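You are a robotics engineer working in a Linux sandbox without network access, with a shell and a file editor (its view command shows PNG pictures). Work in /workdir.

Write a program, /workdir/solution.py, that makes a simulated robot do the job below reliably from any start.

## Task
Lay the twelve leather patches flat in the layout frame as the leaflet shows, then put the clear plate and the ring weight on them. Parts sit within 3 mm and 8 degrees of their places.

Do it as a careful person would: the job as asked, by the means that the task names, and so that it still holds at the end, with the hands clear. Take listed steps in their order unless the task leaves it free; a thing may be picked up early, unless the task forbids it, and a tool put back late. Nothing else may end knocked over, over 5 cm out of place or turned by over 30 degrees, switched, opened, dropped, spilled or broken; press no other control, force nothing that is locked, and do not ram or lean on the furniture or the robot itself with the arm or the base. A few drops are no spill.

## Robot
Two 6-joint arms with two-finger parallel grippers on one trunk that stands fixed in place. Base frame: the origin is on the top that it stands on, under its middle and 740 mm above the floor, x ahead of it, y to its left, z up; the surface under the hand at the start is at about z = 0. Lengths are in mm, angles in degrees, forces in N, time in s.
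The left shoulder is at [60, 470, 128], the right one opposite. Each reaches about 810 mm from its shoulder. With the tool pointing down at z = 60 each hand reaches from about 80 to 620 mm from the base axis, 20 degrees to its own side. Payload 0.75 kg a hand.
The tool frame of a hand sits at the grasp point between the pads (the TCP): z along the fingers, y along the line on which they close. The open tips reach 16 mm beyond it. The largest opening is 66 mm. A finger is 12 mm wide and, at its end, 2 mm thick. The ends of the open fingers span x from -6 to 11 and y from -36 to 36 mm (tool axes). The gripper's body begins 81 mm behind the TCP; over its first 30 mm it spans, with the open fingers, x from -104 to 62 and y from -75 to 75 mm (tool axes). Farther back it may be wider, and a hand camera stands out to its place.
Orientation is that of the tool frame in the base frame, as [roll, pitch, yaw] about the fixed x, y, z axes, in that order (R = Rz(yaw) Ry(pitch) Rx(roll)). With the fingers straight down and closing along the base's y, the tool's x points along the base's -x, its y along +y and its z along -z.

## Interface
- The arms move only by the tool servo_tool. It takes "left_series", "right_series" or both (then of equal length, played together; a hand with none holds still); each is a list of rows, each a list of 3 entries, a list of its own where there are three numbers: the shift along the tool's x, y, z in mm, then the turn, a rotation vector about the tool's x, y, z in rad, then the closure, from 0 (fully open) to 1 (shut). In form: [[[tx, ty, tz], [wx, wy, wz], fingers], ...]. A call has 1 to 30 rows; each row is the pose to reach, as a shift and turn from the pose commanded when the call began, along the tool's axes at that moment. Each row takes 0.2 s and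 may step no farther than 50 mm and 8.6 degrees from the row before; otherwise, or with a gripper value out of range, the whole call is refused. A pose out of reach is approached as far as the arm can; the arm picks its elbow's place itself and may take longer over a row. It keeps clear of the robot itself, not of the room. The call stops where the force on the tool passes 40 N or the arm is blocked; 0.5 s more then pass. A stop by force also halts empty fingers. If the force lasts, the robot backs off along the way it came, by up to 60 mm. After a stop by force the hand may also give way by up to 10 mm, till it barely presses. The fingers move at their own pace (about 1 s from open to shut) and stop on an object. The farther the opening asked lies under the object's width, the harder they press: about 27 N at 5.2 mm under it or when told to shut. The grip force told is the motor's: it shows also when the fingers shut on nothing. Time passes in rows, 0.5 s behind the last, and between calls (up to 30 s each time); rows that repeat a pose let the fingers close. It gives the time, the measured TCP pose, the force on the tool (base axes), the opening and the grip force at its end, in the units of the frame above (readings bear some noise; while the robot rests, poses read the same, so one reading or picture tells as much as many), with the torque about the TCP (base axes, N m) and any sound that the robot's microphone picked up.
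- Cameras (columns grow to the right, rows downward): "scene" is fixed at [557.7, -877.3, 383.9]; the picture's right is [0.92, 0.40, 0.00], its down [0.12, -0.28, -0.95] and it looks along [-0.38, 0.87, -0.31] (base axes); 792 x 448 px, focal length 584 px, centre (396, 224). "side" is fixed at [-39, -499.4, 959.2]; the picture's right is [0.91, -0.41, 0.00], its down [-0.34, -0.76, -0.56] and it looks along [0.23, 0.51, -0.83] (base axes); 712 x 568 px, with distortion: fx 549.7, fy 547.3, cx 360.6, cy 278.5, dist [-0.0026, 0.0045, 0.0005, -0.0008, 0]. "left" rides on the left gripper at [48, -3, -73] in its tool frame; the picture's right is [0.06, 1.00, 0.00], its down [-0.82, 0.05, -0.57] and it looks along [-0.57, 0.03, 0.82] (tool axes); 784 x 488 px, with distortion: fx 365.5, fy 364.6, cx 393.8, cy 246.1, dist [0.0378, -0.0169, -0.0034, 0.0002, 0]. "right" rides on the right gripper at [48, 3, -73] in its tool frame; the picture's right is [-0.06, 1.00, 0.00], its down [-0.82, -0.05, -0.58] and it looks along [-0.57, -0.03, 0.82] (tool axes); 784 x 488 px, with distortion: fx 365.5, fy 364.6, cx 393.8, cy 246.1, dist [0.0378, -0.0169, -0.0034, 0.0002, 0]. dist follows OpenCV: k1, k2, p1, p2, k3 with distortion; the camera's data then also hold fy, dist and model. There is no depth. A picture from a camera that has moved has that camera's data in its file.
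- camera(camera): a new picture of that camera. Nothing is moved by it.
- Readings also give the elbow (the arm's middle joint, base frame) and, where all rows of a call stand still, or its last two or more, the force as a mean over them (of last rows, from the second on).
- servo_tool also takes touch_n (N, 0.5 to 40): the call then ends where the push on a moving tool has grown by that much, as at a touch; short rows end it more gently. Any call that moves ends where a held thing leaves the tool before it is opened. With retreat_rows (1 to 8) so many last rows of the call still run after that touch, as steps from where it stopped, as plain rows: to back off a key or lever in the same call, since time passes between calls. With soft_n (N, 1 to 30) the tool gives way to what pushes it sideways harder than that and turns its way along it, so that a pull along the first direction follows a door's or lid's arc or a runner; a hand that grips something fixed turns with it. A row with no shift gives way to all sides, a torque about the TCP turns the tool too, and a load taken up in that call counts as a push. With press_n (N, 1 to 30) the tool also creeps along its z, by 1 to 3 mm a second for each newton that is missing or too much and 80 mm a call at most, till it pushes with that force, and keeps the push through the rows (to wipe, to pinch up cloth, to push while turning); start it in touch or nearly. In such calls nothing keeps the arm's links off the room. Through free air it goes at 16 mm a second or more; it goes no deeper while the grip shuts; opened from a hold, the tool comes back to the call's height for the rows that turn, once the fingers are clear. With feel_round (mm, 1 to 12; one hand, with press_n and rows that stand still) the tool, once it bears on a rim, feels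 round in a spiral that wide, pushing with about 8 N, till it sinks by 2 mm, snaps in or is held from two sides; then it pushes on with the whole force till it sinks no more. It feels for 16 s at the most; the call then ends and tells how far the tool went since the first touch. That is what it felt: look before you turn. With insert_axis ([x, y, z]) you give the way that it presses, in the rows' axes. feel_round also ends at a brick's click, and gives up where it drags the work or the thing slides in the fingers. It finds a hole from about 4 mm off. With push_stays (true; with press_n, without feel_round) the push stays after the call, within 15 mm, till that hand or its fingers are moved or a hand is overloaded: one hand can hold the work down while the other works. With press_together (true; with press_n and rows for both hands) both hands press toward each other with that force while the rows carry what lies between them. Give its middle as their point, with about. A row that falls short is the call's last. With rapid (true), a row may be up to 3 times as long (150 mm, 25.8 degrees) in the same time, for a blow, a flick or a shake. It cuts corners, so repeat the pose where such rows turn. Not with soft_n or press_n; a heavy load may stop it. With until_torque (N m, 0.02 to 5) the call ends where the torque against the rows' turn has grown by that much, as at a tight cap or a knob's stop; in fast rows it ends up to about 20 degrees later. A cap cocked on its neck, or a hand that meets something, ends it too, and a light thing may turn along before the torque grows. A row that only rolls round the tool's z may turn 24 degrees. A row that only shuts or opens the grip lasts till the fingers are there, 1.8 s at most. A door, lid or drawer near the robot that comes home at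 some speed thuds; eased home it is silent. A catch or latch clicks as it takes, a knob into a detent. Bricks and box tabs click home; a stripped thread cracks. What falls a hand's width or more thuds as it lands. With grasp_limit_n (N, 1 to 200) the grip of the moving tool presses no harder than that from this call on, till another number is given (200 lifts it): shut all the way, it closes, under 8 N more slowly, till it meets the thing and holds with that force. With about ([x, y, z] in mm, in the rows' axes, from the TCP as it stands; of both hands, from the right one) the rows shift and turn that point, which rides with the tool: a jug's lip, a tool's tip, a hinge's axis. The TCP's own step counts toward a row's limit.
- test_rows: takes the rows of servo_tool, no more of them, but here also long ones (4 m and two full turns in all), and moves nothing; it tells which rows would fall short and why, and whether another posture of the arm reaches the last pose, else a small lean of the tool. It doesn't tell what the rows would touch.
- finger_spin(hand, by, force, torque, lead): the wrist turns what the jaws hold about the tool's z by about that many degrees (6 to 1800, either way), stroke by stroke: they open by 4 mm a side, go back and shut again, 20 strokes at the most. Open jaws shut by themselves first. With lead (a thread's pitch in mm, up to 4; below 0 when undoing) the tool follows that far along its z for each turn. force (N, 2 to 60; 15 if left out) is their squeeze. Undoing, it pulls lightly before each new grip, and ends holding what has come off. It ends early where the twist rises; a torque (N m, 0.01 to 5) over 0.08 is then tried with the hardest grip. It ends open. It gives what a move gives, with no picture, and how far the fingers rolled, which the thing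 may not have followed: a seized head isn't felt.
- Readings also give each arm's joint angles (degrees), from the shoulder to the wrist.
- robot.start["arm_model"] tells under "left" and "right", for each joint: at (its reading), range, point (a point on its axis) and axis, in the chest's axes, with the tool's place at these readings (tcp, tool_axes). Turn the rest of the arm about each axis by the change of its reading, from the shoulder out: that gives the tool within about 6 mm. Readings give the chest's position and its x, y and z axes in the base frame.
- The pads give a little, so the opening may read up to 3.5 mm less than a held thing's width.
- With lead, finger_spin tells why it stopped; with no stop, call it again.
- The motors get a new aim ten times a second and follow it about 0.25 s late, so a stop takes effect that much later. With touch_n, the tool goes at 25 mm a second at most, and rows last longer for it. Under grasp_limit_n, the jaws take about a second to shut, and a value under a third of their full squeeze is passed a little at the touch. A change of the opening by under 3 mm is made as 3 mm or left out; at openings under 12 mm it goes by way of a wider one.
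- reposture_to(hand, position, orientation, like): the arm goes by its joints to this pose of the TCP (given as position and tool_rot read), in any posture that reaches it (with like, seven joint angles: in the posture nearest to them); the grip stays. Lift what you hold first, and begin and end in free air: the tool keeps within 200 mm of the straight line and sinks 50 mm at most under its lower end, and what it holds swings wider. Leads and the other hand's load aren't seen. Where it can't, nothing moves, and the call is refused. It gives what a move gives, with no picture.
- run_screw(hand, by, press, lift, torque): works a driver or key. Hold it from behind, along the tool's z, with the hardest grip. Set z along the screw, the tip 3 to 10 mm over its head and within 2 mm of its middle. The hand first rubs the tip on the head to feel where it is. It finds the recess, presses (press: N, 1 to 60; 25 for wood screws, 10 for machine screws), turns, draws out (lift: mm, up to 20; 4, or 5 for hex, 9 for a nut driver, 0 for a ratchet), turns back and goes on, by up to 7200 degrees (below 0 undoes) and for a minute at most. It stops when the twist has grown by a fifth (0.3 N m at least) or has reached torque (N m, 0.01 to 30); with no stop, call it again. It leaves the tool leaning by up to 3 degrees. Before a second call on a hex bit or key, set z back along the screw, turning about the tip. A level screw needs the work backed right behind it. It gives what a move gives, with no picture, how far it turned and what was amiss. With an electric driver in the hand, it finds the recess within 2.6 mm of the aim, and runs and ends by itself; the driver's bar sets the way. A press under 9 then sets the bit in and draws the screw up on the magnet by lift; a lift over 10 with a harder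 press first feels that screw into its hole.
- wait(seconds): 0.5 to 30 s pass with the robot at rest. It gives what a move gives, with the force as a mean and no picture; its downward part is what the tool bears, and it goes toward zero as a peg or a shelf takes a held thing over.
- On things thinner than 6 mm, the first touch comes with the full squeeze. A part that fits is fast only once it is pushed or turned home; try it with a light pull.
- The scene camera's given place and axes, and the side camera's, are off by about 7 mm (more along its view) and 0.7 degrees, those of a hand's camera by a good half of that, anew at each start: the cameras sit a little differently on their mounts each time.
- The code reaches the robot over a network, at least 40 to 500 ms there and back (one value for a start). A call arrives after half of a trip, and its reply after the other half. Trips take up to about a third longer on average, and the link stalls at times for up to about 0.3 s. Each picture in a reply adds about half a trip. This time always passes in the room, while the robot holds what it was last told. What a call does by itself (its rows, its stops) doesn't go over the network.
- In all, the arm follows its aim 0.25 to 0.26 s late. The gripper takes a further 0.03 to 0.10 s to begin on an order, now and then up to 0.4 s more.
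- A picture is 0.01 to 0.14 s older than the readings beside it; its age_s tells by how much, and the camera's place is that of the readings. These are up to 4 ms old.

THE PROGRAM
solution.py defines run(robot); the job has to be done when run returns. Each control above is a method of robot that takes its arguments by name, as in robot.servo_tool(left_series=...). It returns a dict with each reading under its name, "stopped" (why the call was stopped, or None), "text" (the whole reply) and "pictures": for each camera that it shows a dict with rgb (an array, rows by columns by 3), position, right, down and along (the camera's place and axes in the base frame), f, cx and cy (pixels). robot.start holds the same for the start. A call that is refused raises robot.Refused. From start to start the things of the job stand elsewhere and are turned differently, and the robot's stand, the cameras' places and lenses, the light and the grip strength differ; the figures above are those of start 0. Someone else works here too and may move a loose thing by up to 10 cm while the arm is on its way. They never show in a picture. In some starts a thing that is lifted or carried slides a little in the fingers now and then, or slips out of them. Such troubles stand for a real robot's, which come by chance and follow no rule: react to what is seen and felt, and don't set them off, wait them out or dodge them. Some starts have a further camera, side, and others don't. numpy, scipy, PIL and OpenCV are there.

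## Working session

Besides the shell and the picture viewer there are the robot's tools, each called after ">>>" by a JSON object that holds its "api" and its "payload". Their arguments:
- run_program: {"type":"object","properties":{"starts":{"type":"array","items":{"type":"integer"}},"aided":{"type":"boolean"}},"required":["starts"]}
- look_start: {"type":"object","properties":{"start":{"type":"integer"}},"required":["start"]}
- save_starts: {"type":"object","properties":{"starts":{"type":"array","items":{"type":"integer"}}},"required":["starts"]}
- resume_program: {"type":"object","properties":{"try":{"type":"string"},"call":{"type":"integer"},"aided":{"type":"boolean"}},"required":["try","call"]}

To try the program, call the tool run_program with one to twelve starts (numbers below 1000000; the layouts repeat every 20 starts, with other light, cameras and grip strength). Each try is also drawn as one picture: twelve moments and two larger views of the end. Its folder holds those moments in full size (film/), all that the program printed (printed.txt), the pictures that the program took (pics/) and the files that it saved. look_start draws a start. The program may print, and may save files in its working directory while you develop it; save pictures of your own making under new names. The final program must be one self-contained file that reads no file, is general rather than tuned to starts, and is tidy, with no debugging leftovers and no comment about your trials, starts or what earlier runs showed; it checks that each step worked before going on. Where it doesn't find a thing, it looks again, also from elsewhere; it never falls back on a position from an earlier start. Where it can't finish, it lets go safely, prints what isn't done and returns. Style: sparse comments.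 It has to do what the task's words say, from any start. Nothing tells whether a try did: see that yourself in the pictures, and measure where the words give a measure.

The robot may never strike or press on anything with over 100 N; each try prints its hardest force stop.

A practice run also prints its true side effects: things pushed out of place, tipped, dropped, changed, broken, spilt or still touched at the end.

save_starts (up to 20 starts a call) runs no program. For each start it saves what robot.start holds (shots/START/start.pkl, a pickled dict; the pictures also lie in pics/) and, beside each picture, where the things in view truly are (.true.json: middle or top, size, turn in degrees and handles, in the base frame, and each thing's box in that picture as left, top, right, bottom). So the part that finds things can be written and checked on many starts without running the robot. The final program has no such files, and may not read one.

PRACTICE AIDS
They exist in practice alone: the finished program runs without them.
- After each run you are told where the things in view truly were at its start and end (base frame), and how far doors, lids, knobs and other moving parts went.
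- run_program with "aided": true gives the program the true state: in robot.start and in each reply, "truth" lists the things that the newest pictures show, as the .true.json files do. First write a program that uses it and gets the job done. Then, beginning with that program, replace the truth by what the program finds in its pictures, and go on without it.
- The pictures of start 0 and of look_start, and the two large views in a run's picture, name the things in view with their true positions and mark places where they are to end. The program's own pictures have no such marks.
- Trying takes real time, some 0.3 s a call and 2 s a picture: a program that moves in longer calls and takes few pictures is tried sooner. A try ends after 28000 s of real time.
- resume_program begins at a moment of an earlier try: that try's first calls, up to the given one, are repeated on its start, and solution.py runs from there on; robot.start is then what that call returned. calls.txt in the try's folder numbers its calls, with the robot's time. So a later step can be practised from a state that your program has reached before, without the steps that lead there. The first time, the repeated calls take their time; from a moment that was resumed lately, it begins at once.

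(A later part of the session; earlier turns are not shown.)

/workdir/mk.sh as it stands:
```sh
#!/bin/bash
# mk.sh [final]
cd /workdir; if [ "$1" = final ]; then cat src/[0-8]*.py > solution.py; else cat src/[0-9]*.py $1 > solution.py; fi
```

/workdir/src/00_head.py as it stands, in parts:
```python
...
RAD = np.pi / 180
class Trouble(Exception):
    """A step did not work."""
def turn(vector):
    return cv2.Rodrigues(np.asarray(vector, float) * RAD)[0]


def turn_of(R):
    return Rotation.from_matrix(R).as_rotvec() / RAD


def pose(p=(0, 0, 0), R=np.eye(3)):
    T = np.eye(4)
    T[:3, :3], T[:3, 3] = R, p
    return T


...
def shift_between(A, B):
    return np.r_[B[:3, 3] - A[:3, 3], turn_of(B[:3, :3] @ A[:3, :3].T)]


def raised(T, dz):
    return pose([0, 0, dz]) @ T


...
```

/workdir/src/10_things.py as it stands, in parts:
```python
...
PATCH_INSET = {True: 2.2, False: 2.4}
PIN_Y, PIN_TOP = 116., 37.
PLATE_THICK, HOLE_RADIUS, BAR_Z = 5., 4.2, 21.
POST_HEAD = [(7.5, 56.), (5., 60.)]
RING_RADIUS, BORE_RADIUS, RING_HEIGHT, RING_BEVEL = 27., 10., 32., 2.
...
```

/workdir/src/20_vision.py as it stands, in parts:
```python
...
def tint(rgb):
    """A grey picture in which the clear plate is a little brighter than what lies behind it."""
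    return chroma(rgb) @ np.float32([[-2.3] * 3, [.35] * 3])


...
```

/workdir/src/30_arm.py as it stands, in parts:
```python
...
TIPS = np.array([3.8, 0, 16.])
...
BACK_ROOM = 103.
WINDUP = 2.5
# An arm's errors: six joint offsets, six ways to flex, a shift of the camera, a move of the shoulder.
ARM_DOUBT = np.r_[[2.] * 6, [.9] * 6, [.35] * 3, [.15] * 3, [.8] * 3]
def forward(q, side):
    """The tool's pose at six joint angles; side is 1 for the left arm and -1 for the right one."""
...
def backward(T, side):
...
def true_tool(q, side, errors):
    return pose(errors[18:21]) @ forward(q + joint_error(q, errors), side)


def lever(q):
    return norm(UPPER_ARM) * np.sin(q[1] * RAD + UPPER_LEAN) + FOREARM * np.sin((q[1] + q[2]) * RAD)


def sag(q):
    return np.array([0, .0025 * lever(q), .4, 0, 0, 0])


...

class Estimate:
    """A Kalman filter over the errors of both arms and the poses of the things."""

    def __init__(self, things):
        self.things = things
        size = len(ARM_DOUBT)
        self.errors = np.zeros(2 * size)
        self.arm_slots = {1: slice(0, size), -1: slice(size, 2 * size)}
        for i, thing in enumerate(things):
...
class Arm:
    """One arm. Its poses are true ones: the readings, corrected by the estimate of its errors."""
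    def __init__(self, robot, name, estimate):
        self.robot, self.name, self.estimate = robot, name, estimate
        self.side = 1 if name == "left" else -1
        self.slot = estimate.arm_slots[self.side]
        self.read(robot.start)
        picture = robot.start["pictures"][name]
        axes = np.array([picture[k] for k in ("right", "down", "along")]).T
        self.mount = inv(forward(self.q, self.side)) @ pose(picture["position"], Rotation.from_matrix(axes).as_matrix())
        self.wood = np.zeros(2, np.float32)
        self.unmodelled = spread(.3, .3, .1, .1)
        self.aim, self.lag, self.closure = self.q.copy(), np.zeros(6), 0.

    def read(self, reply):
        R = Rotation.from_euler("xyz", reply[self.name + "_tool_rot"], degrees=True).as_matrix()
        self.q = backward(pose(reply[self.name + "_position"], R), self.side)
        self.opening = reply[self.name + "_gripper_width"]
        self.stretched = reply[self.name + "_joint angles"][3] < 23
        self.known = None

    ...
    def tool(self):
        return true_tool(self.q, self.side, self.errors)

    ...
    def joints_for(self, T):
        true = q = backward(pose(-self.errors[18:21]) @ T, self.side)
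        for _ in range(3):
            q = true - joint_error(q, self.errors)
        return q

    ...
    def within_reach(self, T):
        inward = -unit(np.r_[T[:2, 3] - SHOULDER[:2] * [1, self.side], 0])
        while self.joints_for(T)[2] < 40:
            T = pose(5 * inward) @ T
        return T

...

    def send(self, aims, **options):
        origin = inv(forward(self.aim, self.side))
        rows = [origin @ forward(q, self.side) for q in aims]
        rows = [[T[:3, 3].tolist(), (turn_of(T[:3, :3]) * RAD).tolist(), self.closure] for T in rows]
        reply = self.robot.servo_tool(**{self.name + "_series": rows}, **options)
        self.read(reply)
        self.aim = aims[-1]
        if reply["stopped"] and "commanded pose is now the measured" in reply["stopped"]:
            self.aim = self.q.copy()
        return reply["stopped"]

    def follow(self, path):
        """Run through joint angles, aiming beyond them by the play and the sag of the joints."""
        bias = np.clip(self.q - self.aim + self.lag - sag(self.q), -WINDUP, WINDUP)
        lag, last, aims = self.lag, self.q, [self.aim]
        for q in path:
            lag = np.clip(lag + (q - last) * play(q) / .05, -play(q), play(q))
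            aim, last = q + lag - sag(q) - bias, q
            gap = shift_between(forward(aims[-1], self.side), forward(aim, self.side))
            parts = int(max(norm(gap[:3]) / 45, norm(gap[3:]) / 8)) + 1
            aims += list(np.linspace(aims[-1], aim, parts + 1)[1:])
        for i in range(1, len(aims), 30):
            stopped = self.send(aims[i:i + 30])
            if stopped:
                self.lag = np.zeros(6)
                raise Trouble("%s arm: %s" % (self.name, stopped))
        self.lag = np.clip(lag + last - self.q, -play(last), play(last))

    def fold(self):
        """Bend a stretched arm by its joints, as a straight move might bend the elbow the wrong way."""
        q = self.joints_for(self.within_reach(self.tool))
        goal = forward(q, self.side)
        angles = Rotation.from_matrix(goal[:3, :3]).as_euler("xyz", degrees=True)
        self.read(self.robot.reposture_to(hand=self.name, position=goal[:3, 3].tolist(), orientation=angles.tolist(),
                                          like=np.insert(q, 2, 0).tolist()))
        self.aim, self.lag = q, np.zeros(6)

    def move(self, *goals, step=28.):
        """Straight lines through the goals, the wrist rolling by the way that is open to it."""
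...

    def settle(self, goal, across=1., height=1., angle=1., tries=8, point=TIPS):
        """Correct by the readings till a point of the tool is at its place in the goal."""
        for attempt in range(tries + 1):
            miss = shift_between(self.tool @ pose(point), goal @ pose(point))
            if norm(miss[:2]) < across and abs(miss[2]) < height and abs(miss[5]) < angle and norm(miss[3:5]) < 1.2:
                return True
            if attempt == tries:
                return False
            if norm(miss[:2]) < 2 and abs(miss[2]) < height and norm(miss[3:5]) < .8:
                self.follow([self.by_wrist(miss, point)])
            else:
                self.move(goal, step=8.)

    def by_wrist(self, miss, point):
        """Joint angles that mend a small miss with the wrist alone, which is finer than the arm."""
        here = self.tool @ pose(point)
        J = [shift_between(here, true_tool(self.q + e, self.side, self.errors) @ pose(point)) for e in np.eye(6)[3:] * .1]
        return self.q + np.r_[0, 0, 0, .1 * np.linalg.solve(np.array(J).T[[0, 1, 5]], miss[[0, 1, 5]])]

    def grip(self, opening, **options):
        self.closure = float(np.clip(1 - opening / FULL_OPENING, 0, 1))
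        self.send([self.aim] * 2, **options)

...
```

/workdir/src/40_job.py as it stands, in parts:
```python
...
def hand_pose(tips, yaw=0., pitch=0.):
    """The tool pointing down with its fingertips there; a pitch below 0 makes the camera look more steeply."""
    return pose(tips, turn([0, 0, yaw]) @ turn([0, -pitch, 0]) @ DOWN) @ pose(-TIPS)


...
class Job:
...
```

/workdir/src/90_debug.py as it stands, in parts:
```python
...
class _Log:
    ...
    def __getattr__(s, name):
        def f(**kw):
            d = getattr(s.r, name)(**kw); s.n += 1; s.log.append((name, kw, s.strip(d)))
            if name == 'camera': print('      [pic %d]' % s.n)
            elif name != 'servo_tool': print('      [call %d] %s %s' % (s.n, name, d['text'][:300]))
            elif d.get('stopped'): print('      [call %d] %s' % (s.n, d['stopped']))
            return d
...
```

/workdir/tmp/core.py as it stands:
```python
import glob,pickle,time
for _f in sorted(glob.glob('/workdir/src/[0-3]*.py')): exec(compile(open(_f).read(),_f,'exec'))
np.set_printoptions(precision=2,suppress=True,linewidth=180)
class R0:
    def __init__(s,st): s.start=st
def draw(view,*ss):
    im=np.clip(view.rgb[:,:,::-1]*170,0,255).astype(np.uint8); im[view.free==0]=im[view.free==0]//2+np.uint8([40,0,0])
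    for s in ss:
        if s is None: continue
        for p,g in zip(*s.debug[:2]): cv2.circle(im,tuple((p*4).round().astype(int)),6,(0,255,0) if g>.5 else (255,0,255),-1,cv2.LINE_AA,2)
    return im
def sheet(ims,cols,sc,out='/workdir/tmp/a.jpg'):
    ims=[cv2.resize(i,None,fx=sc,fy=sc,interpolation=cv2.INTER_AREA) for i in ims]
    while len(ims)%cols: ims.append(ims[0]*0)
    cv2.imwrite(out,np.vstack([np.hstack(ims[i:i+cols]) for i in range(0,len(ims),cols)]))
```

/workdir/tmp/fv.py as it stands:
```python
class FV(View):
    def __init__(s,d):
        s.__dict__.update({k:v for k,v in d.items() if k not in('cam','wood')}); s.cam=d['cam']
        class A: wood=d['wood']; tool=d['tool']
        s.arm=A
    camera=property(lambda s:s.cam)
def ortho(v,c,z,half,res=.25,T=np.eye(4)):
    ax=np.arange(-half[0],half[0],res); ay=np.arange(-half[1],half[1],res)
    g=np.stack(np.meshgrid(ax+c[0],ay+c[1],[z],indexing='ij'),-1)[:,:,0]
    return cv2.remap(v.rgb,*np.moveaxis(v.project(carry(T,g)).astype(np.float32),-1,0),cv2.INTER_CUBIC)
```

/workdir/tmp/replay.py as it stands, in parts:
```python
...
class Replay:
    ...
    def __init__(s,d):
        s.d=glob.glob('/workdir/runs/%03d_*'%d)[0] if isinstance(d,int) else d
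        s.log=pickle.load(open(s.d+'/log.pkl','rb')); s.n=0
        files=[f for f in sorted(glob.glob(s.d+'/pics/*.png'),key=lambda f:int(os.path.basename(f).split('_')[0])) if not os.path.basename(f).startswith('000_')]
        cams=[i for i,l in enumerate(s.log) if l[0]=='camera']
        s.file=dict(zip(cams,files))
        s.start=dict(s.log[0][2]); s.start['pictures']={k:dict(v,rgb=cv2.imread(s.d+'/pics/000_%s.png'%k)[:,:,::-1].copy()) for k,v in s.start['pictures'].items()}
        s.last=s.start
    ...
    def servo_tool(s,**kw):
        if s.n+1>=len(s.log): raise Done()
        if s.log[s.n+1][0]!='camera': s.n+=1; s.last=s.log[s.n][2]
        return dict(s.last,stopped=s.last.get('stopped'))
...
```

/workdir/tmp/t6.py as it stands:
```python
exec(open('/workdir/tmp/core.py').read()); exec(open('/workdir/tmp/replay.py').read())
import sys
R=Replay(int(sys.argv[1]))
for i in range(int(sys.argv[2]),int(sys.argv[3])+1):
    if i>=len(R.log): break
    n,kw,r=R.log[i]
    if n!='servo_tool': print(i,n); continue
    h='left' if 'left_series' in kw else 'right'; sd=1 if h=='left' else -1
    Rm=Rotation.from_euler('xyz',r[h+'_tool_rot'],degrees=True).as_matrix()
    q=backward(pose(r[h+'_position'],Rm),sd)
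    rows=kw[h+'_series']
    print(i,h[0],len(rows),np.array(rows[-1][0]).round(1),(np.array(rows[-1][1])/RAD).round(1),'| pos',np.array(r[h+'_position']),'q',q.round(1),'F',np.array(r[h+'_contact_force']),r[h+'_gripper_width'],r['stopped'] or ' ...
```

View /workdir/tmp/a.jpg

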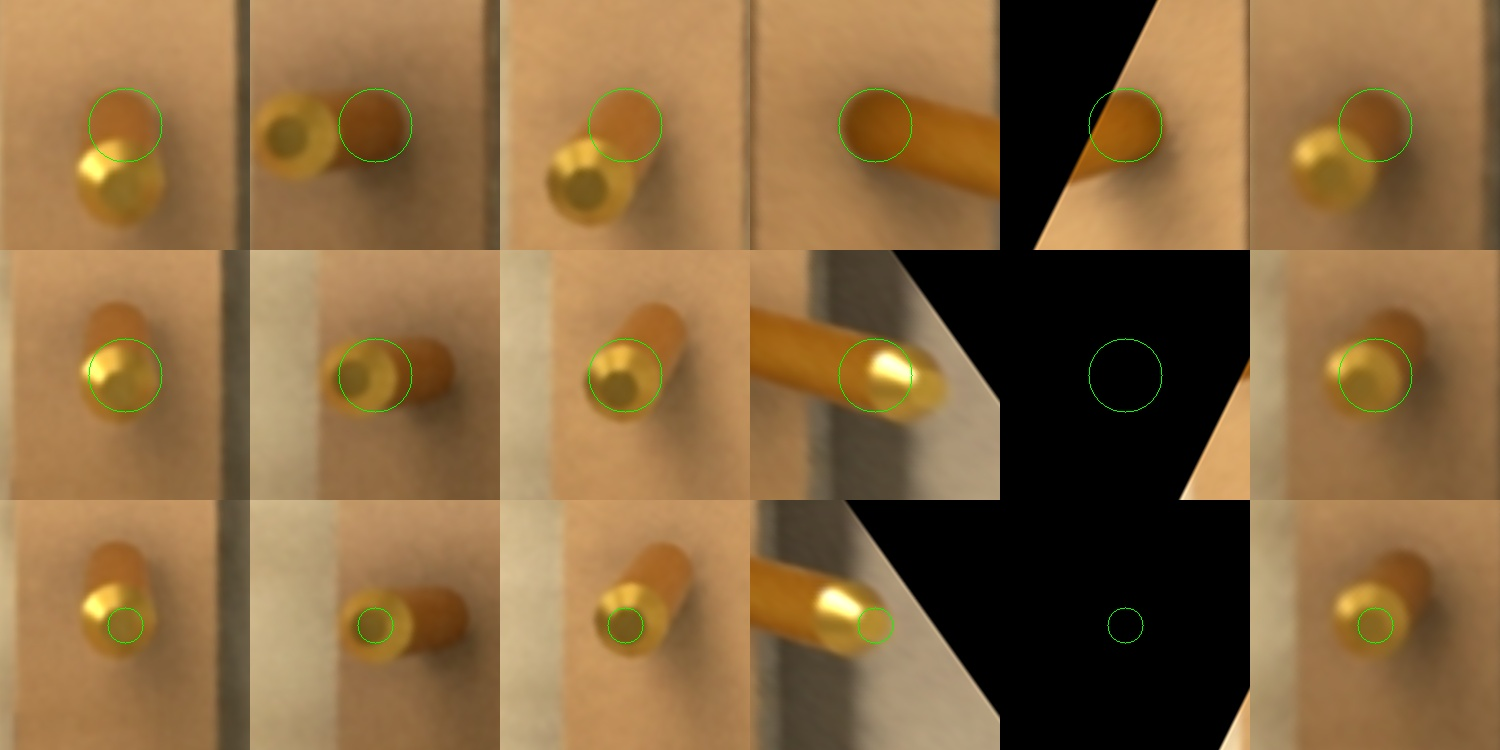

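```bash
cd /workdir && python3 - <<'E'
s=open('src/10_things.py').read()
s=s.replace("PIN_Y, PIN_TOP = 116., 37.","PIN_Y, PIN_TOP = 115.8, 37.").replace("= 5., 4.2, 21.","= 5.5, 4., 21.").replace("[(7.5, 56.), (5., 60.)]","[(9., 57.), (5.9, 60.)]")
open('src/10_things.py','w').write(s)
E
cat tmp/plot.py | head -30; cat > tmp/t12.py <<'E'
exec(open('/workdir/tmp/core.py').read()); exec(open('/workdir/tmp/replay.py').read())
import sys
def series(k,h):
    R=Replay(k); sd=1 if h=='left' else -1
    def P(r): return pose(r[h+'_position'],Rotation.from_euler('xyz',r[h+'_tool_rot'],degrees=True).as_matrix())
    A=P(R.start); out=[]; q0=a0=backward(A,sd)
    for i,(n,kw,r) in enumerate(R.log):
        if n=='reposture_to' and kw['hand']==h:
            A=pose(kw['position'],Rotation.from_euler('xyz',kw['orientation'],degrees=True).as_matrix()); q0=backward(P(r),sd); a0=backward(A,sd)
        if n!='servo_tool' or h+'_series' not in kw: continue
        rows=kw[h+'_series']; row=rows[-1]; A=A@pose(row[0],turn(np.array(row[1])/RAD))
        if r['stopped'] and 'now the measured' in r['stopped']: A=P(r)
        q=backward(P(r),sd); a=backward(A,sd)
        out.append((i,len(rows),a,q,a-a0,q-q0,np.array(r[h+'_contact_force']))); q0,a0=q,a
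    return out
if __name__=='__main__':
    for i,n,a,q,da,dq,F in series(9,'left'):
        if i>=int(sys.argv[1]) and i<=int(sys.argv[2]): print(i,n,' | '.join('%6.2f %6.2f e%5.2f'%(da[j],dq[j],a[j]-q[j]) for j in range(6)))
E
python3 tmp/t12.py 70 141
```

```text
import cv2,numpy as np
COL=[(255,0,0),(0,0,255),(0,150,0),(0,140,255),(200,0,200),(150,150,0),(0,0,0)]
def panel(series,w=500,h=260,title='',dots=True,lines=True):
    im=np.full((h,w,3),255,np.uint8)
    xs=np.concatenate([np.asarray(s[0],float) for s in series]); ys=np.concatenate([np.asarray(s[1],float) for s in series])
    x0,x1,y0,y1=xs.min(),xs.max()+1e-9,ys.min(),ys.max()+1e-9
    f=lambda x,y:(int(45+(x-x0)/(x1-x0)*(w-55)),int(h-20-(y-y0)/(y1-y0)*(h-40)))
    for y in np.linspace(y0,y1,5): cv2.line(im,f(x0,y),f(x1,y),(220,220,220)); cv2.putText(im,'%.2f'%y,(0,f(x0,y)[1]+4),0,.4,(0,0,0))
    for x in np.linspace(x0,x1,5): cv2.putText(im,'%.1f'%x,(f(x,y0)[0]-20,h-4),0,.4,(0,0,0))
    for k,s in enumerate(series):
        P=[f(a,b) for a,b in zip(*s)]
        if lines:
            for a,b in zip(P,P[1:]): cv2.line(im,a,b,COL[k%7],1,cv2.LINE_AA)
        if dots:
            for a in P: cv2.circle(im,a,2,COL[k%7],-1)
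    cv2.putText(im,title,(50,14),0,.5,(0,0,0))
    return im
def grid(ps,cols,out):
    while len(ps)%cols: ps.append(np.full_like(ps[0],255))
    cv2.imwrite(out,np.vstack([np.hstack(ps[i:i+cols]) for i in range(0,len(ps),cols)]))
71 5 -12.82 -12.46 e-0.47 | -14.32 -14.90 e-1.12 |  18.68  17.34 e 0.27 |   0.19   0.34 e 0.52 |  -3.79  -3.04 e-0.05 | -24.07 -23.69 e-0.93
73 3  -0.32  -0.61 e-0.17 |   4.39   2.48 e 0.79 |   2.91   2.86 e 0.31 |  -0.27  -0.11 e 0.36 |  -5.60  -5.34 e-0.31 |  -0.20  -0.78 e-0.34
74 1   0.30   0.07 e 0.06 |   0.68   0.77 e 0.70 |   0.05   0.13 e 0.23 |  -0.16  -0.26 e 0.46 |  -0.26  -0.37 e-0.20 |   0.58   0.71 e-0.47
75 2   0.23   0.06 e 0.23 |   1.38   1.51 e 0.57 |   0.78   0.55 e 0.46 |   0.20  -0.01 e 0.67 |  -2.20  -1.99 e-0.41 |  -0.26  -0.31 e-0.43
76 1   0.00   0.07 e 0.16 |   0.00   0.05 e 0.53 |  -0.00   0.08 e 0.38 |   0.40   0.39 e 0.68 |   0.36  -0.08 e 0.03 |  -0.36  -0.49 e-0.30
77 1   0.17   0.03 e 0.29 |  -1.43  -0.04 e-0.87 |   0.15   0.29 e 0.24 |  -0.48  -0.12 e 0.32 |  -0.11  -0.05 e-0.03 |   0.67   0.11 e 0.26
78 1   0.06   0.13 e 0.23 |  -0.23  -0.02 e-1.08 |  -0.76  -0.31 e-0.21 |  -0.16  -0.22 e 0.38 |   0.09   0.29 e-0.23 |   0.56   0.79 e 0.03
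79 1  -0.27   0.03 e-0.08 |  -0.20  -0.22 e-1.07 |   0.76  -0.06 e 0.61 |   0.19  -0.08 e 0.65 |  -0.44   0.06 e-0.73 |  -0.26   0.09 e-0.32
80 1  -0.10  -0.17 e-0.02 |   0.17  -0.07 e-0.83 |   0.15  -0.02 e 0.78 |   0.14   0.18 e 0.61 |  -0.31  -0.38 e-0.66 |  -0.32  -0.40 e-0.24
81 1   0.26   0.12 e 0.12 |   1.27  -0.04 e 0.48 |   0.17   0.29 e 0.66 |  -0.12  -0.13 e 0.61 |   0.36  -0.06 e-0.24 |   0.26   0.30 e-0.28
82 2   0.00   0.09 e 0.03 |   0.00   0.02 e 0.47 |   0.00   0.03 e 0.63 |   0.00  -0.11 e 0.73 |   0.00   0.01 e-0.25 |   0.00   0.26 e-0.55
83 3  -0.00   0.02 e 0.01 |  -5.37  -3.59 e-1.31 |  -3.21  -2.34 e-0.23 |   0.05   0.18 e 0.60 |   6.61   6.32 e 0.03 |  -0.07  -0.06 e-0.55
85 5   6.40   6.11 e 0.31 |  20.77  18.84 e 0.61 | -26.16 -25.73 e-0.67 |   0.99   1.16 e 0.43 |   8.07   7.93 e 0.17 |  16.92  16.10 e 0.26
87 2   0.23   0.22 e 0.31 |   2.38   2.28 e 0.71 |   1.88   0.80 e 0.41 |  -0.48  -0.27 e 0.22 |  -3.79  -2.98 e-0.63 |   0.51   0.67 e 0.10
88 2   0.01   0.11 e 0.21 |   0.80   0.81 e 0.70 |   0.80   0.97 e 0.24 |  -0.20  -0.39 e 0.41 |  -1.56  -1.91 e-0.28 |  -0.28   0.01 e-0.19
90 2   0.00   0.08 e 0.13 |   0.00   0.15 e 0.55 |   0.00  -0.06 e 0.30 |   0.00   0.00 e 0.41 |   0.00  -0.09 e-0.19 |   0.00  -0.02 e-0.16
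91 4   0.00   0.24 e-0.11 |  -4.89  -2.68 e-1.67 |  -3.06  -1.92 e-0.84 |  -0.07  -0.35 e 0.69 |   5.70   4.83 e 0.68 |   0.18   0.63 e-0.62
93 7 -17.68 -17.64 e-0.15 | -25.88 -26.47 e-1.08 |  15.63  14.55 e 0.23 |  -0.21   0.34 e 0.13 |  10.16  10.47 e 0.36 | -16.54 -17.02 e-0.14
112 15  46.23  45.78 e 0.30 |  53.59  52.09 e 0.43 | -59.59 -58.15 e-1.20 |  -0.46  -0.74 e 0.40 |   6.82   6.89 e 0.30 |  44.83  44.18 e 0.51
114 4   0.18   0.14 e 0.34 |   3.03   3.67 e-0.21 |   2.98   1.19 e 0.59 |   0.27  -0.03 e 0.71 |  -6.02  -4.95 e-0.77 |  -1.41  -0.56 e-0.34
115 1  -0.00   0.08 e 0.26 |  -0.00  -0.02 e-0.19 |   0.00   0.16 e 0.43 |   0.41   0.44 e 0.68 |   0.29  -0.16 e-0.32 |  -0.66  -0.84 e-0.16
116 2  -0.14   0.14 e-0.02 |   0.67   0.33 e 0.15 |   1.76   1.28 e 0.91 |  -0.31  -0.35 e 0.72 |  -2.70  -1.97 e-1.05 |   0.33   0.16 e 0.01
117 1  -0.18  -0.05 e-0.15 |  -2.32  -0.13 e-2.04 |   0.32   0.23 e 1.00 |   0.21   0.13 e 0.80 |  -0.29  -0.28 e-1.06 |   0.09   0.00 e 0.10
118 1  -0.12  -0.00 e-0.27 |  -0.15  -0.05 e-2.14 |   0.09   0.08 e 1.01 |   0.08   0.14 e 0.74 |  -0.01  -0.33 e-0.74 |   0.09   0.25 e-0.07
119 1  -0.12  -0.06 e-0.33 |  -0.10  -0.13 e-2.12 |   0.01   0.25 e 0.77 |  -0.18   0.12 e 0.43 |   0.44  -0.20 e-0.10 |  -0.26  -0.10 e-0.23
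120 1  -0.06  -0.20 e-0.19 |   0.61  -0.04 e-1.46 |  -0.76   0.08 e-0.07 |  -0.18  -0.35 e 0.60 |   0.52   0.22 e 0.20 |  -0.07  -0.00 e-0.30
121 1   0.30   0.01 e 0.10 |   1.61   0.04 e 0.11 |  -0.32  -0.05 e-0.33 |   0.20   0.06 e 0.74 |   0.30   0.32 e 0.18 |  -0.07  -0.01 e-0.35
122 1   0.13   0.01 e 0.22 |   0.09   0.17 e 0.03 |  -0.27  -0.35 e-0.26 |   0.11  -0.03 e 0.88 |  -0.13   0.37 e-0.33 |  -0.06  -0.07 e-0.33
123 1   0.12   0.29 e 0.06 |  -2.32  -0.04 e-2.25 |   0.68   0.04 e 0.38 |   0.14   0.13 e 0.89 |  -0.40  -0.19 e-0.54 |   0.06  -0.05 e-0.23
124 2   0.00   0.10 e-0.04 |   0.00  -0.00 e-2.24 |   0.00  -0.12 e 0.49 |   0.00  -0.08 e 0.97 |   0.00  -0.10 e-0.44 |   0.00   0.22 e-0.45
125 4   0.00  -0.00 e-0.04 |  -2.62  -2.39 e-2.48 |  -4.80  -3.47 e-0.84 |   0.00   0.14 e 0.83 |   7.19   6.61 e 0.15 |  -0.04  -0.26 e-0.23
127 12 -34.20 -34.15 e-0.09 | -22.87 -24.00 e-1.35 |  39.19  38.42 e-0.07 |   0.81   1.25 e 0.39 | -15.89 -15.42 e-0.32 | -32.63 -32.58 e-0.28
129 2   0.21  -0.07 e 0.20 |   3.56   1.63 e 0.59 |   1.50   1.39 e 0.04 |  -0.48  -0.33 e 0.25 |  -3.26  -3.48 e-0.10 |   0.08  -0.03 e-0.16
130 1   0.13   0.08 e 0.25 |   0.65   0.98 e 0.26 |   0.10   0.17 e-0.02 |  -0.15  -0.09 e 0.19 |   0.44   0.07 e 0.27 |   0.07  -0.10 e 0.01
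131 1   0.05   0.23 e 0.07 |  -1.91   0.06 e-1.71 |  -0.53  -0.06 e-0.50 |  -0.05  -0.15 e 0.29 |   0.15   0.14 e 0.28 |   0.17   0.31 e-0.12
132 1  -0.30  -0.01 e-0.22 |  -0.38  -0.12 e-1.97 |  -0.05  -0.13 e-0.41 |   0.20   0.05 e 0.44 |   0.01   0.04 e 0.26 |  -0.26  -0.03 e-0.35
133 1  -0.17  -0.45 e 0.06 |   2.30   0.19 e 0.14 |   1.06   0.09 e 0.55 |   0.06   0.20 e 0.29 |  -1.58  -1.04 e-0.29 |  -0.12  -0.69 e 0.21
134 1   0.30   0.03 e 0.33 |   0.20   0.14 e 0.20 |   0.51   0.47 e 0.59 |  -0.20  -0.21 e 0.30 |  -0.13  -0.27 e-0.14 |   0.56   0.71 e 0.06
135 1   0.25   0.38 e 0.20 |   0.06   0.07 e 0.20 |   0.04   0.41 e 0.22 |   0.19  -0.10 e 0.59 |   0.44   0.09 e 0.21 |  -0.26   0.12 e-0.32
136 1  -0.30  -0.09 e-0.01 |  -0.15  -0.01 e 0.06 |  -0.76   0.05 e-0.59 |   0.16   0.27 e 0.48 |   0.06   0.17 e 0.10 |  -0.27  -0.32 e-0.27
137 1  -0.04  -0.11 e 0.05 |   0.14   0.01 e 0.19 |  -0.42  -0.52 e-0.50 |  -0.20   0.01 e 0.27 |  -0.44  -0.13 e-0.22 |   0.18  -0.10 e 0.01
138 1   0.00  -0.02 e 0.07 |   0.00   0.00 e 0.19 |   0.00  -0.05 e-0.45 |   0.06  -0.00 e 0.33 |   0.60   0.05 e 0.34 |   0.02  -0.02 e 0.05
139 1  -0.00  -0.01 e 0.08 |   0.00   0.05 e 0.14 |   0.00  -0.10 e-0.35 |   0.20   0.01 e 0.52 |   0.21   0.20 e 0.35 |  -0.02  -0.11 e 0.14
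140 1   0.00  -0.01 e 0.09 |   0.00  -0.00 e 0.14 |   0.00  -0.05 e-0.29 |   0.07   0.27 e 0.31 |   0.16   0.38 e 0.14 |   0.09   0.17 e 0.05
```

```bash
cd /workdir && cp src/30_arm.py tmp/arm_old.py && python3 - <<'E'
s=open('src/30_arm.py').read()
a=s.index("    def send(self"); b=s.index("    def fold(self")
s=s[:a]+'''    def send(self, aims, **options):
        origin = inv(forward(self.aim, self.side))
        rows = [origin @ forward(q, self.side) for q in aims]
        rows = [[T[:3, 3].tolist(), (turn_of(T[:3, :3]) * RAD).tolist(), self.closure] for T in rows]
        reply = self.robot.servo_tool(**{self.name + "_series": rows}, **options)
        self.read(reply)
        self.aim = aims[-1]
        if reply["stopped"]:
            self.aim = self.q.copy()
            self.joints.unsettle(1.)
            raise Trouble("%s arm: %s" % (self.name, reply["stopped"]))

    def follow(self, path, ways=None, touching=False):
        """Run through joint angles, aiming beyond them by the play and the sag of the joints."""
        ways, last, aims = self.joints.ways if ways is None else ways, self.q, [self.aim]
        self.joints.unsettle(.012 * abs(path[-1] - self.q)[:5].max())
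        for q in path:
            ways = np.clip(ways + (q - last) / .05, -1, 1)
            aim, last = q + self.joints.lead(q, ways), q
            gap = shift_between(forward(aims[-1], self.side), forward(aim, self.side))
            parts = int(max(norm(gap[:3]) / 45, norm(gap[3:]) / 8)) + 1
            aims += list(np.linspace(aims[-1], aim, parts + 1)[1:])
        for i in range(1, len(aims), 30):
            self.send(aims[i:i + 30])
        self.joints.ways = ways
        if not touching:
            self.joints.learn(last - self.q)

'''+s[b:]
s=s.replace("        self.aim, self.lag = q, np.zeros(6)\n","        self.aim = q\n")
s=s.replace("        self.aim, self.lag, self.closure = self.q.copy(), np.zeros(6), 0.\n","        self.aim, self.closure, self.joints = self.q.copy(), 0., Joints()\n")
a=s.index("def sag(q)"); b=s.index("class Estimate")
s=s[:a]+'''class Joints:
    """How far the aim has to lead each joint: by its sag, and by its play in the way that it turns."""

    def __init__(self):
        self.ways = np.zeros(6)
        self.learnt = np.zeros((6, 2))
        self.P = np.tile(np.diag([.5, .1]) ** 2, (6, 1, 1))

    def lead(self, q, ways):
        play = np.array([.15, .3 + .0018 * lever(q), .4, .08, .22, .13])
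        sag = np.array([0, .0025 * lever(q), .4, 0, 0, 0])
        return ways * np.maximum(play + self.learnt[:, 1], 0) + self.learnt[:, 0] - sag

    def unsettle(self, by):
        self.P += np.diag([.04 + by, .015 + by / 4]) ** 2

    def learn(self, miss):
        for j in np.flatnonzero(abs(self.ways) > .9):
            h = np.array([1, self.ways[j]])
            gain = self.P[j] @ h / (h @ self.P[j] @ h + .16 ** 2)
            self.learnt[j] = np.clip(self.learnt[j] + gain * miss[j], [-3, -.5], [3, 1])
            self.P[j] -= np.outer(gain, h @ self.P[j])


'''+s[b:]
s=s.replace("WINDUP = 2.5\n","")
a=s.index("    def settle(self"); b=s.index("    def by_wrist")
s=s[:a]+'''    def settle(self, goal, across=1., height=1., angle=1., tries=8, point=TIPS):
        """Correct by the readings till a point of the tool is at its place in the goal."""
        for attempt in range(tries + 1):
            miss = shift_between(self.tool @ pose(point), goal @ pose(point))
            if norm(miss[:2]) < across and abs(miss[2]) < height and abs(miss[5]) < angle and norm(miss[3:5]) < 1.2:
                return True
            if attempt == tries:
                return False
            q = self.by_wrist(miss, point)
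            rest = shift_between(true_tool(q, self.side, self.errors) @ pose(point), goal @ pose(point))
            if abs(rest[2]) > height or norm(rest[3:5]) > 1:
                q = self.joints_for(goal)
            self.follow([np.where(abs(q - self.q) < .06, self.q, q)], np.zeros(6))

'''+s[b:]
open('src/30_arm.py','w').write(s)
old=open('tmp/arm_old.py').read()
o=old[old.index("def sag(q)"):old.index("class Estimate")]+"WINDUP=2.5\nclass OldArm(Arm):\n"+old[old.index("    def send(self"):old.index("    def fold(self")]+old[old.index("    def settle(self"):old.index("    def by_wrist")]
open('tmp/e6.py','w').write('\n'+o+'''
Arm.settle=_settle
def _run(robot):
    job = Job(robot); rng=np.random.default_rng(1)
    pts=[(rng.uniform(200,380), rng.uniform(-10,150), rng.uniform(-40,40)) for i in range(14)]
    a=job.arms[0]; a.move(hand_pose([280,-300,150]))
    a=job.arms[1]
    for kind in ('new','old'):
        if kind=='old': a.__class__=OldArm; a.lag=np.zeros(6)
        N=[];M=[];F=[]
        for x,y,yaw in pts:
            a.move(hand_pose([280,330,110]))
            g=a.within_reach(hand_pose([x,y,70],yaw))
            a.move(raised(g,28)); a.move(raised(g,6),step=12.)
            n=robot.n; ok=False; ms=[]
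            for k in range(30):
                ok=a.settle(g,.45,1.2,.4,tries=1); ms.append(shift_between(a.tool@pose(TIPS),g@pose(TIPS)))
                if ok: break
            N.append(robot.n-n); M+=ms[1:]; F.append(ms[0])
        M=np.array(M);F=np.array(F)
        print(kind,N,np.mean(N),'rms',np.sqrt((M**2).mean(0)),'max',abs(M).max(0),'first',np.sqrt((F**2).mean(0)))
        if kind=='new':
            print(a.joints.learnt.T)
            for k in range(8):
                T=a.tool; a.grip(40 if k%2 else 50); print('grip',shift_between(T,a.tool))
''')
E
./mk.sh tmp/e6.py
```

```text
(no output)
```

>>> {"api": "run_program", "payload": {"starts": [4,0], "aided": true}}

```text
start 4: the program ran to its end; ended at 370 s after 320 calls; force stops 0; side effects: none; picture: runs/014_start4/film.png
truly, at the start (base frame, mm): layout frame middle [285.0, 71.0, 19.0], turned -91.0 degrees; leather patch middle [236.0, -257.0, 19.0], turned -83.0 degrees; leather patch middle [247.0, 263.0, 19.0], turned -102.0 degrees; leather patch middle [307.0, -259.0, 19.0], turned -86.0 degrees; leather patch middle [325.0, 351.0, 19.0], turned -96.0 degrees; leather patch middle [308.0, -171.0, 19.0], turned -77.0 degrees; leather patch middle [245.0, 437.0, 19.0], turned -99.0 degrees; leather patch middle [310.0, -343.0, 19.0], turned -87.0 degrees; leather patch middle [324.0, 267.0, 19.0], turned -79.0 degrees; leather patch middle [321.0, 438.0, 19.0], turned -104.0 degrees; leather patch middle [236.0, -172.0, 19.0], turned -84.0 degrees; leather patch middle [231.0, -343.0, 19.0], turned -95.0 degrees; leather patch middle [244.0, 353.0, 19.0], turned -80.0 degrees; pressing plate middle [447.0, 352.0, 51.0], turned -90.0 degrees; ring weight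 middle [478.0, -227.0, 25.0], turned -35.0 degrees; patch board middle [365.0, 352.0, 11.0], turned -90.0 degrees
truly, at the end (base frame, mm): layout frame middle [285.0, 71.0, 19.0], turned -91.0 degrees; leather patch middle [236.0, -257.0, 19.0], turned -83.0 degrees; leather patch middle [247.0, 263.0, 19.0], turned -102.0 degrees; leather patch middle [307.0, -259.0, 19.0], turned -86.0 degrees; leather patch middle [325.0, 351.0, 19.0], turned -96.0 degrees; leather patch middle [308.0, -171.0, 19.0], turned -77.0 degrees; leather patch middle [245.0, 437.0, 19.0], turned -99.0 degrees; leather patch middle [310.0, -343.0, 19.0], turned -87.0 degrees; leather patch middle [324.0, 267.0, 19.0], turned -79.0 degrees; leather patch middle [321.0, 438.0, 19.0], turned -104.0 degrees; leather patch middle [236.0, -172.0, 19.0], turned -84.0 degrees; leather patch middle [231.0, -343.0, 19.0], turned -95.0 degrees; leather patch middle [244.0, 353.0, 19.0], turned -80.0 degrees; pressing plate middle [447.0, 352.0, 51.0], turned -90.0 degrees; ring weight middle [478.0, -227.0, 25.0], turned -35.0 degrees; patch board middle [351.0, -259.0, 9.0], turned -91.0 degrees
      [call 1] reposture_to t: 1.4
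left_position: [323.9, 347.9, 327.7]
left_tool_rot: [179.9, -0.5, 180.0]
left_contact_force: [0.2, 1.1, -0.5]
left_ft_torque: [-0.02, -0.04, 0.04]
left_gripper_width: 65.9
left_gripper_force: 0.1
left_joint angles: [24.8, -9.8, 0.0, 81.7, 0.1, 108.7, 24.7]
left_elbow: [67.2, 467.0, 434.0]
rig
new [2, 12, 11, 4, 11, 11, 5, 2, 7, 5, 3, 3, 1, 5] 5.857142857142857 rms [0.71 1.01 1.74 0.3  0.32 0.13] max [2.07 3.13 4.68 0.82 1.12 0.37] first [1.35 0.88 1.23 0.26 0.2  0.22]
[[-0.09  0.49 -0.1   0.64 -0.   -0.4 ]
 [ 0.08  0.01  0.2   0.13  0.06  0.16]]
grip [ 0.   -0.6   0.1  -0.22 -0.01 -0.  ]
grip [ 0.1 -0.2  0.2 -0.  -0.  -0. ]
grip [ 0.2  -0.2   0.3  -0.09 -0.05 -0.  ]
grip [ 0.  -0.4  0.1 -0.  -0.   0. ]
grip [ 0.1  -0.2   0.2  -0.09 -0.05 -0.  ]
grip [-0.  -0.1  0.1 -0.  -0.  -0. ]
grip [ 0.1  -0.2  -0.   -0.09 -0.05 -0.  ]
grip [-0.1 -0.   0.  -0.  -0.   0. ]
old [8, 3, 7, 18, 17, 21, 7, 5, 1, 24, 5, 12, 12, 4] 10.285714285714286 rms [0.68 0.93 1.65 0.27 0.21 0.15] max [2.12 2.69 4.89 0.75 0.61 0.46] first [1.15 0.7  2.88 0.21 0.27 0.21]

start 0: the program ran to its end; ended at 340 s after 283 calls; force stops 0; side effects: none; picture: runs/014_start0/film.png
truly, at the start (base frame, mm): layout frame middle [256.0, -7.0, 19.0], turned -89.0 degrees; leather patch middle [201.0, -316.0, 19.0], turned -79.0 degrees; leather patch middle [195.0, 213.0, 19.0], turned -104.0 degrees; leather patch middle [272.0, -314.0, 19.0], turned -82.0 degrees; leather patch middle [276.0, 299.0, 19.0], turned -98.0 degrees; leather patch middle [268.0, -226.0, 19.0], turned -73.0 degrees; leather patch middle [198.0, 387.0, 19.0], turned -101.0 degrees; leather patch middle [281.0, -398.0, 19.0], turned -83.0 degrees; leather patch middle [273.0, 215.0, 19.0], turned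 -81.0 degrees; leather patch middle [273.0, 386.0, 19.0], turned -106.0 degrees; leather patch middle [196.0, -231.0, 19.0], turned -80.0 degrees; leather patch middle [202.0, -402.0, 19.0], turned -91.0 degrees; leather patch middle [195.0, 303.0, 19.0], turned -82.0 degrees; pressing plate middle [397.0, 296.0, 51.0], turned -92.0 degrees; ring weight middle [424.0, 11.0, 16.0], turned 12.0 degrees; patch board middle [316.0, -312.0, 9.0], turned -87.0 degrees
truly, at the end (base frame, mm): layout frame middle [256.0, -7.0, 19.0], turned -89.0 degrees; leather patch middle [201.0, -316.0, 19.0], turned -79.0 degrees; leather patch middle [195.0, 213.0, 19.0], turned -104.0 degrees; leather patch middle [272.0, -314.0, 19.0], turned -82.0 degrees; leather patch middle [276.0, 299.0, 19.0], turned -98.0 degrees; leather patch middle [268.0, -226.0, 19.0], turned -73.0 degrees; leather patch middle [198.0, 387.0, 19.0], turned -101.0 degrees; leather patch middle [281.0, -398.0, 19.0], turned -83.0 degrees; leather patch middle [273.0, 215.0, 19.0], turned -81.0 degrees; leather patch middle [273.0, 386.0, 19.0], turned -106.0 degrees; leather patch middle [196.0, -231.0, 19.0], turned -80.0 degrees; leather patch middle [202.0, -402.0, 19.0], turned -91.0 degrees; leather patch middle [195.0, 303.0, 19.0], turned -82.0 degrees; pressing plate middle [397.0, 296.0, 51.0], turned -92.0 degrees; ring weight middle [424.0, 11.0, 16.0], turned 12.0 degrees; patch board middle [316.0, -312.0, 9.0], turned -87.0 degrees
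new [6, 10, 6, 2, 2, 2, 5, 7, 5, 4, 3, 5, 2, 2] 4.357142857142857 rms [0.74 0.65 0.99 0.3  0.38 0.16] max [2.5  2.62 2.77 0.69 0.97 0.43] first [1.04 0.81 1.52 0.24 0.14 0.21]
[[-0.06  0.34  0.04  0.55 -0.13 -0.21]
 [ 0.06  0.14  0.12  0.04  0.02  0.14]]
grip [-0.   -0.3   0.2  -0.14  0.04  0.  ]
grip [ 0.   -0.7   0.3  -0.18 -0.09  0.  ]
grip [-0.1  0.   0.2  0.   0.  -0. ]
grip [-0.  -0.1  0.3 -0.  -0.   0. ]
grip [ 0.1  0.1  0.3  0.   0.  -0. ]
grip [-0.  -0.2  0.2 -0.  -0.   0. ]
grip [ 0.1 -0.1  0.1 -0.  -0.  -0. ]
grip [ 0.  -0.   0.1 -0.  -0.   0. ]
old [11, 4, 18, 5, 4, 25, 8, 5, 30, 5, 1, 3, 1, 9] 9.214285714285714 rms [0.65 0.74 1.48 0.28 0.22 0.19] max [1.68 2.29 5.49 0.82 0.53 0.57] first [0.89 0.85 1.17 0.28 0.15 0.24]
```

```bash
cd /workdir && sed -i "s/series(9,'left')/series(int(sys.argv[3]),'left')/" tmp/t12.py && sed -i "s#glob.glob('/workdir/runs/%03d_\*'%d)\[0\] if isinstance(d,int) else d#sorted(glob.glob('/workdir/runs/%03d_*'%d))[-1] if isinstance(d,int) else glob.glob('/workdir/runs/'+d+'*')[0]#" tmp/replay.py && python3 tmp/t12.py 9 40 14
```

```text
9 12  22.13  21.63 e-0.07 |  54.19  53.17 e 0.11 | -72.30 -70.70 e-0.68 |  -0.37  -0.23 e 0.31 |  18.20  17.68 e 0.27 |  15.99  16.11 e-0.23
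10 2  -0.25  -0.07 e-0.25 |   0.06   0.20 e-0.02 |   4.60   3.56 e 0.36 |  -0.01  -0.07 e 0.37 |  -4.08  -3.68 e-0.13 |  -0.40   0.04 e-0.66
11 1  -0.07  -0.13 e-0.19 |  -1.17  -0.02 e-1.17 |   0.54   0.22 e 0.67 |   0.19  -0.01 e 0.57 |  -0.78  -0.35 e-0.57 |  -0.11  -0.63 e-0.14
12 1   0.28   0.04 e 0.05 |  -0.02  -0.00 e-1.19 |   0.14   0.02 e 0.79 |   0.06   0.00 e 0.63 |  -0.21  -0.02 e-0.76 |   0.49   0.44 e-0.09
13 1   0.07   0.10 e 0.03 |  -0.00  -0.05 e-1.13 |   0.10   0.12 e 0.77 |   0.03   0.07 e 0.60 |  -0.15  -0.14 e-0.77 |   0.05   0.09 e-0.14
14 1  -0.27  -0.11 e-0.14 |   1.29   0.46 e-0.31 |   0.05   0.20 e 0.62 |  -0.12   0.08 e 0.39 |  -0.08  -0.45 e-0.40 |  -0.02  -0.12 e-0.04
15 1   0.28  -0.02 e 0.17 |  -2.59  -0.15 e-2.75 |  -0.61  -0.16 e 0.16 |  -0.12  -0.20 e 0.47 |   0.79   0.53 e-0.13 |   0.02   0.00 e-0.03
16 1   0.06   0.14 e 0.08 |  -0.18  -0.39 e-2.54 |   0.60   0.15 e 0.61 |   0.26   0.12 e 0.61 |  -0.76  -0.20 e-0.70 |   0.04   0.13 e-0.12
17 1  -0.27   0.02 e-0.21 |   2.61   0.12 e-0.05 |  -0.62   0.33 e-0.34 |  -0.10   0.05 e 0.46 |  -0.04  -0.80 e 0.06 |  -0.02   0.01 e-0.15
18 1   0.02  -0.01 e-0.18 |   0.03  -0.07 e 0.05 |  -0.70   0.17 e-1.20 |   0.05   0.01 e 0.50 |   0.66   0.05 e 0.68 |   0.01  -0.01 e-0.12
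19 1  -0.01  -0.02 e-0.17 |   0.05   0.06 e 0.04 |  -0.35  -0.90 e-0.65 |  -0.15  -0.01 e 0.36 |   0.28   0.70 e 0.26 |  -0.01  -0.02 e-0.12
20 1  -0.02  -0.04 e-0.15 |   0.02  -0.09 e 0.15 |   1.62   0.41 e 0.57 |   0.14   0.01 e 0.48 |  -0.71  -0.04 e-0.41 |  -0.02  -0.04 e-0.09
21 1   0.29   0.08 e 0.06 |   0.05   0.24 e-0.05 |  -0.70  -0.13 e-0.00 |  -0.16   0.01 e 0.30 |   0.37   0.17 e-0.20 |  -0.04   0.08 e-0.22
22 1  -0.25  -0.04 e-0.16 |  -1.25  -0.04 e-1.26 |  -0.13  -0.20 e 0.07 |  -0.08  -0.01 e 0.24 |  -0.32   0.10 e-0.62 |   0.08  -0.04 e-0.10
23 12 -22.10 -21.75 e-0.51 | -53.58 -53.97 e-0.87 |  68.04  67.56 e 0.56 |   0.01   0.05 e 0.19 | -13.30 -13.85 e-0.06 | -15.76 -15.49 e-0.37
24 11  23.22  22.64 e 0.06 |  48.19  46.67 e 0.65 | -61.70 -59.94 e-1.20 |  -0.12  -0.42 e 0.49 |  13.62  13.17 e 0.39 |  26.59  26.32 e-0.11
25 2   0.03   0.22 e-0.13 |   0.93   1.11 e 0.47 |   4.18   2.86 e 0.12 |   0.51   0.36 e 0.64 |  -4.01  -3.40 e-0.22 |   0.16   0.17 e-0.12
26 1  -0.62  -0.67 e-0.08 |   0.16   0.52 e 0.12 |   0.50   0.28 e 0.34 |  -0.23   0.23 e 0.18 |  -0.85  -0.78 e-0.29 |  -0.07  -0.11 e-0.08
27 1   0.53   0.26 e 0.19 |  -2.57  -0.07 e-2.39 |   0.10   0.29 e 0.14 |  -0.17  -0.27 e 0.28 |   0.35   0.20 e-0.14 |   0.06   0.01 e-0.03
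28 1   0.09   0.30 e-0.03 |  -0.33  -0.52 e-2.20 |  -1.44  -0.68 e-0.61 |   0.18  -0.01 e 0.47 |  -0.38  -0.33 e-0.20 |   0.04   0.31 e-0.30
29 1  -0.17  -0.00 e-0.20 |   2.73   0.64 e-0.11 |   1.44  -0.13 e 0.96 |  -0.01   0.15 e 0.30 |   0.65   0.99 e-0.53 |  -0.21  -0.03 e-0.48
30 1   0.13  -0.01 e-0.06 |  -0.96  -0.03 e-1.05 |  -1.11  -0.32 e 0.18 |  -0.39  -0.37 e 0.29 |   0.09   0.37 e-0.81 |   0.17  -0.04 e-0.27
31 1  -0.18   0.05 e-0.29 |  -1.73  -0.34 e-2.43 |   1.36   0.57 e 0.97 |   0.53   0.19 e 0.62 |  -0.97  -0.93 e-0.85 |  -0.33   0.12 e-0.72
32 1  -0.06  -0.02 e-0.32 |  -0.05  -0.21 e-2.28 |   0.17   0.26 e 0.88 |  -0.16   0.07 e 0.38 |  -0.12  -0.36 e-0.61 |  -0.14  -0.54 e-0.32
33 1  -0.04  -0.07 e-0.29 |   2.55  -0.04 e 0.31 |   0.07   1.24 e-0.30 |  -0.16  -0.37 e 0.59 |   0.17  -0.60 e 0.17 |   0.44   0.31 e-0.19
34 1   0.15  -0.01 e-0.12 |   0.06  -0.01 e 0.38 |  -1.57  -0.77 e-1.11 |   0.37   0.53 e 0.43 |   0.18  -0.08 e 0.43 |  -0.14  -0.03 e-0.31
35 1  -0.01  -0.02 e-0.11 |  -1.38   0.02 e-1.03 |   0.82  -0.12 e-0.16 |  -0.34  -0.16 e 0.25 |   0.05   0.35 e 0.12 |  -0.03   0.01 e-0.35
36 1  -0.02  -0.01 e-0.12 |   0.02  -0.01 e-0.99 |  -0.12  -0.02 e-0.27 |   0.01   0.03 e 0.22 |   0.16   0.17 e 0.12 |   0.01  -0.02 e-0.32
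37 11 -22.85 -22.49 e-0.48 | -47.43 -47.56 e-0.86 |  57.11  56.68 e 0.16 |  -0.03   0.03 e 0.16 |  -9.11  -9.50 e 0.51 | -26.87 -26.92 e-0.27
38 9  35.54  34.92 e 0.14 |  25.30  24.07 e 0.37 | -26.30 -25.28 e-0.86 |  -0.02  -0.51 e 0.65 |   1.74   1.85 e 0.41 |  39.04  38.80 e-0.02
39 2   0.32   0.59 e-0.13 |   1.21   1.31 e 0.27 |   3.93   2.40 e 0.67 |   0.13   0.03 e 0.75 |  -4.65  -3.80 e-0.44 |  -0.14   0.20 e-0.35
40 1  -0.50   0.02 e-0.65 |   0.40   0.49 e 0.18 |   0.88   0.88 e 0.67 |   0.32   0.03 e 1.05 |  -1.25  -1.14 e-0.55 |  -0.18   0.21 e-0.75
```

```bash
cd /workdir && cat > tmp/e6.py <<'E'

Arm.settle=_settle
MODE=[1,0]
_send=Arm.send
def send(self,aims,**k):
    if len(aims)<=2 and not k:
        aims=list(np.linspace(self.aim,aims[-1],max(MODE[0],len(aims))+1)[1:])+[aims[-1]]*MODE[1]
    return _send(self,aims,**k)
Arm.send=send
def _run(robot):
    job = Job(robot); rng=np.random.default_rng(1)
    pts=[(rng.uniform(200,380), rng.uniform(-10,150), rng.uniform(-40,40)) for i in range(14)]
    a=job.arms[0]; a.move(hand_pose([280,-300,150]))
    a=job.arms[1]
    for kind in ((5,0),(1,4),(5,4)):
        MODE[:]=kind
        N=[];M=[];F=[];G=[]
        for x,y,yaw in pts:
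            a.move(hand_pose([280,330,110]))
            g=a.within_reach(hand_pose([x,y,70],yaw))
            a.move(raised(g,28)); a.move(raised(g,6),step=14.)
            n=robot.n; ok=False; ms=[]
            for k in range(30):
                ok=a.settle(g,.45,1.2,.4,tries=1); ms.append(shift_between(a.tool@pose(TIPS),g@pose(TIPS)))
                if ok: break
            N.append(robot.n-n); M+=ms[1:]; F.append(ms[0])
            T=a.tool; a.grip(40 if len(N)%2 else 50,grasp_limit_n=200); G.append(shift_between(T,a.tool))
        M=np.array(M);F=np.array(F);G=np.array(G)
        print(kind,N,round(np.mean(N),1),'rms',np.sqrt((M**2).mean(0)),'max',abs(M).max(0),'first',np.sqrt((F**2).mean(0)),'grip',np.sqrt((G**2).mean(0))[:3])
E
./mk.sh tmp/e6.py; sed -i "s/d\['text'\]\[:300\]/d.get('stopped')/" src/90_debug.py; ./mk.sh tmp/e6.py
```

```text
(no output)
```

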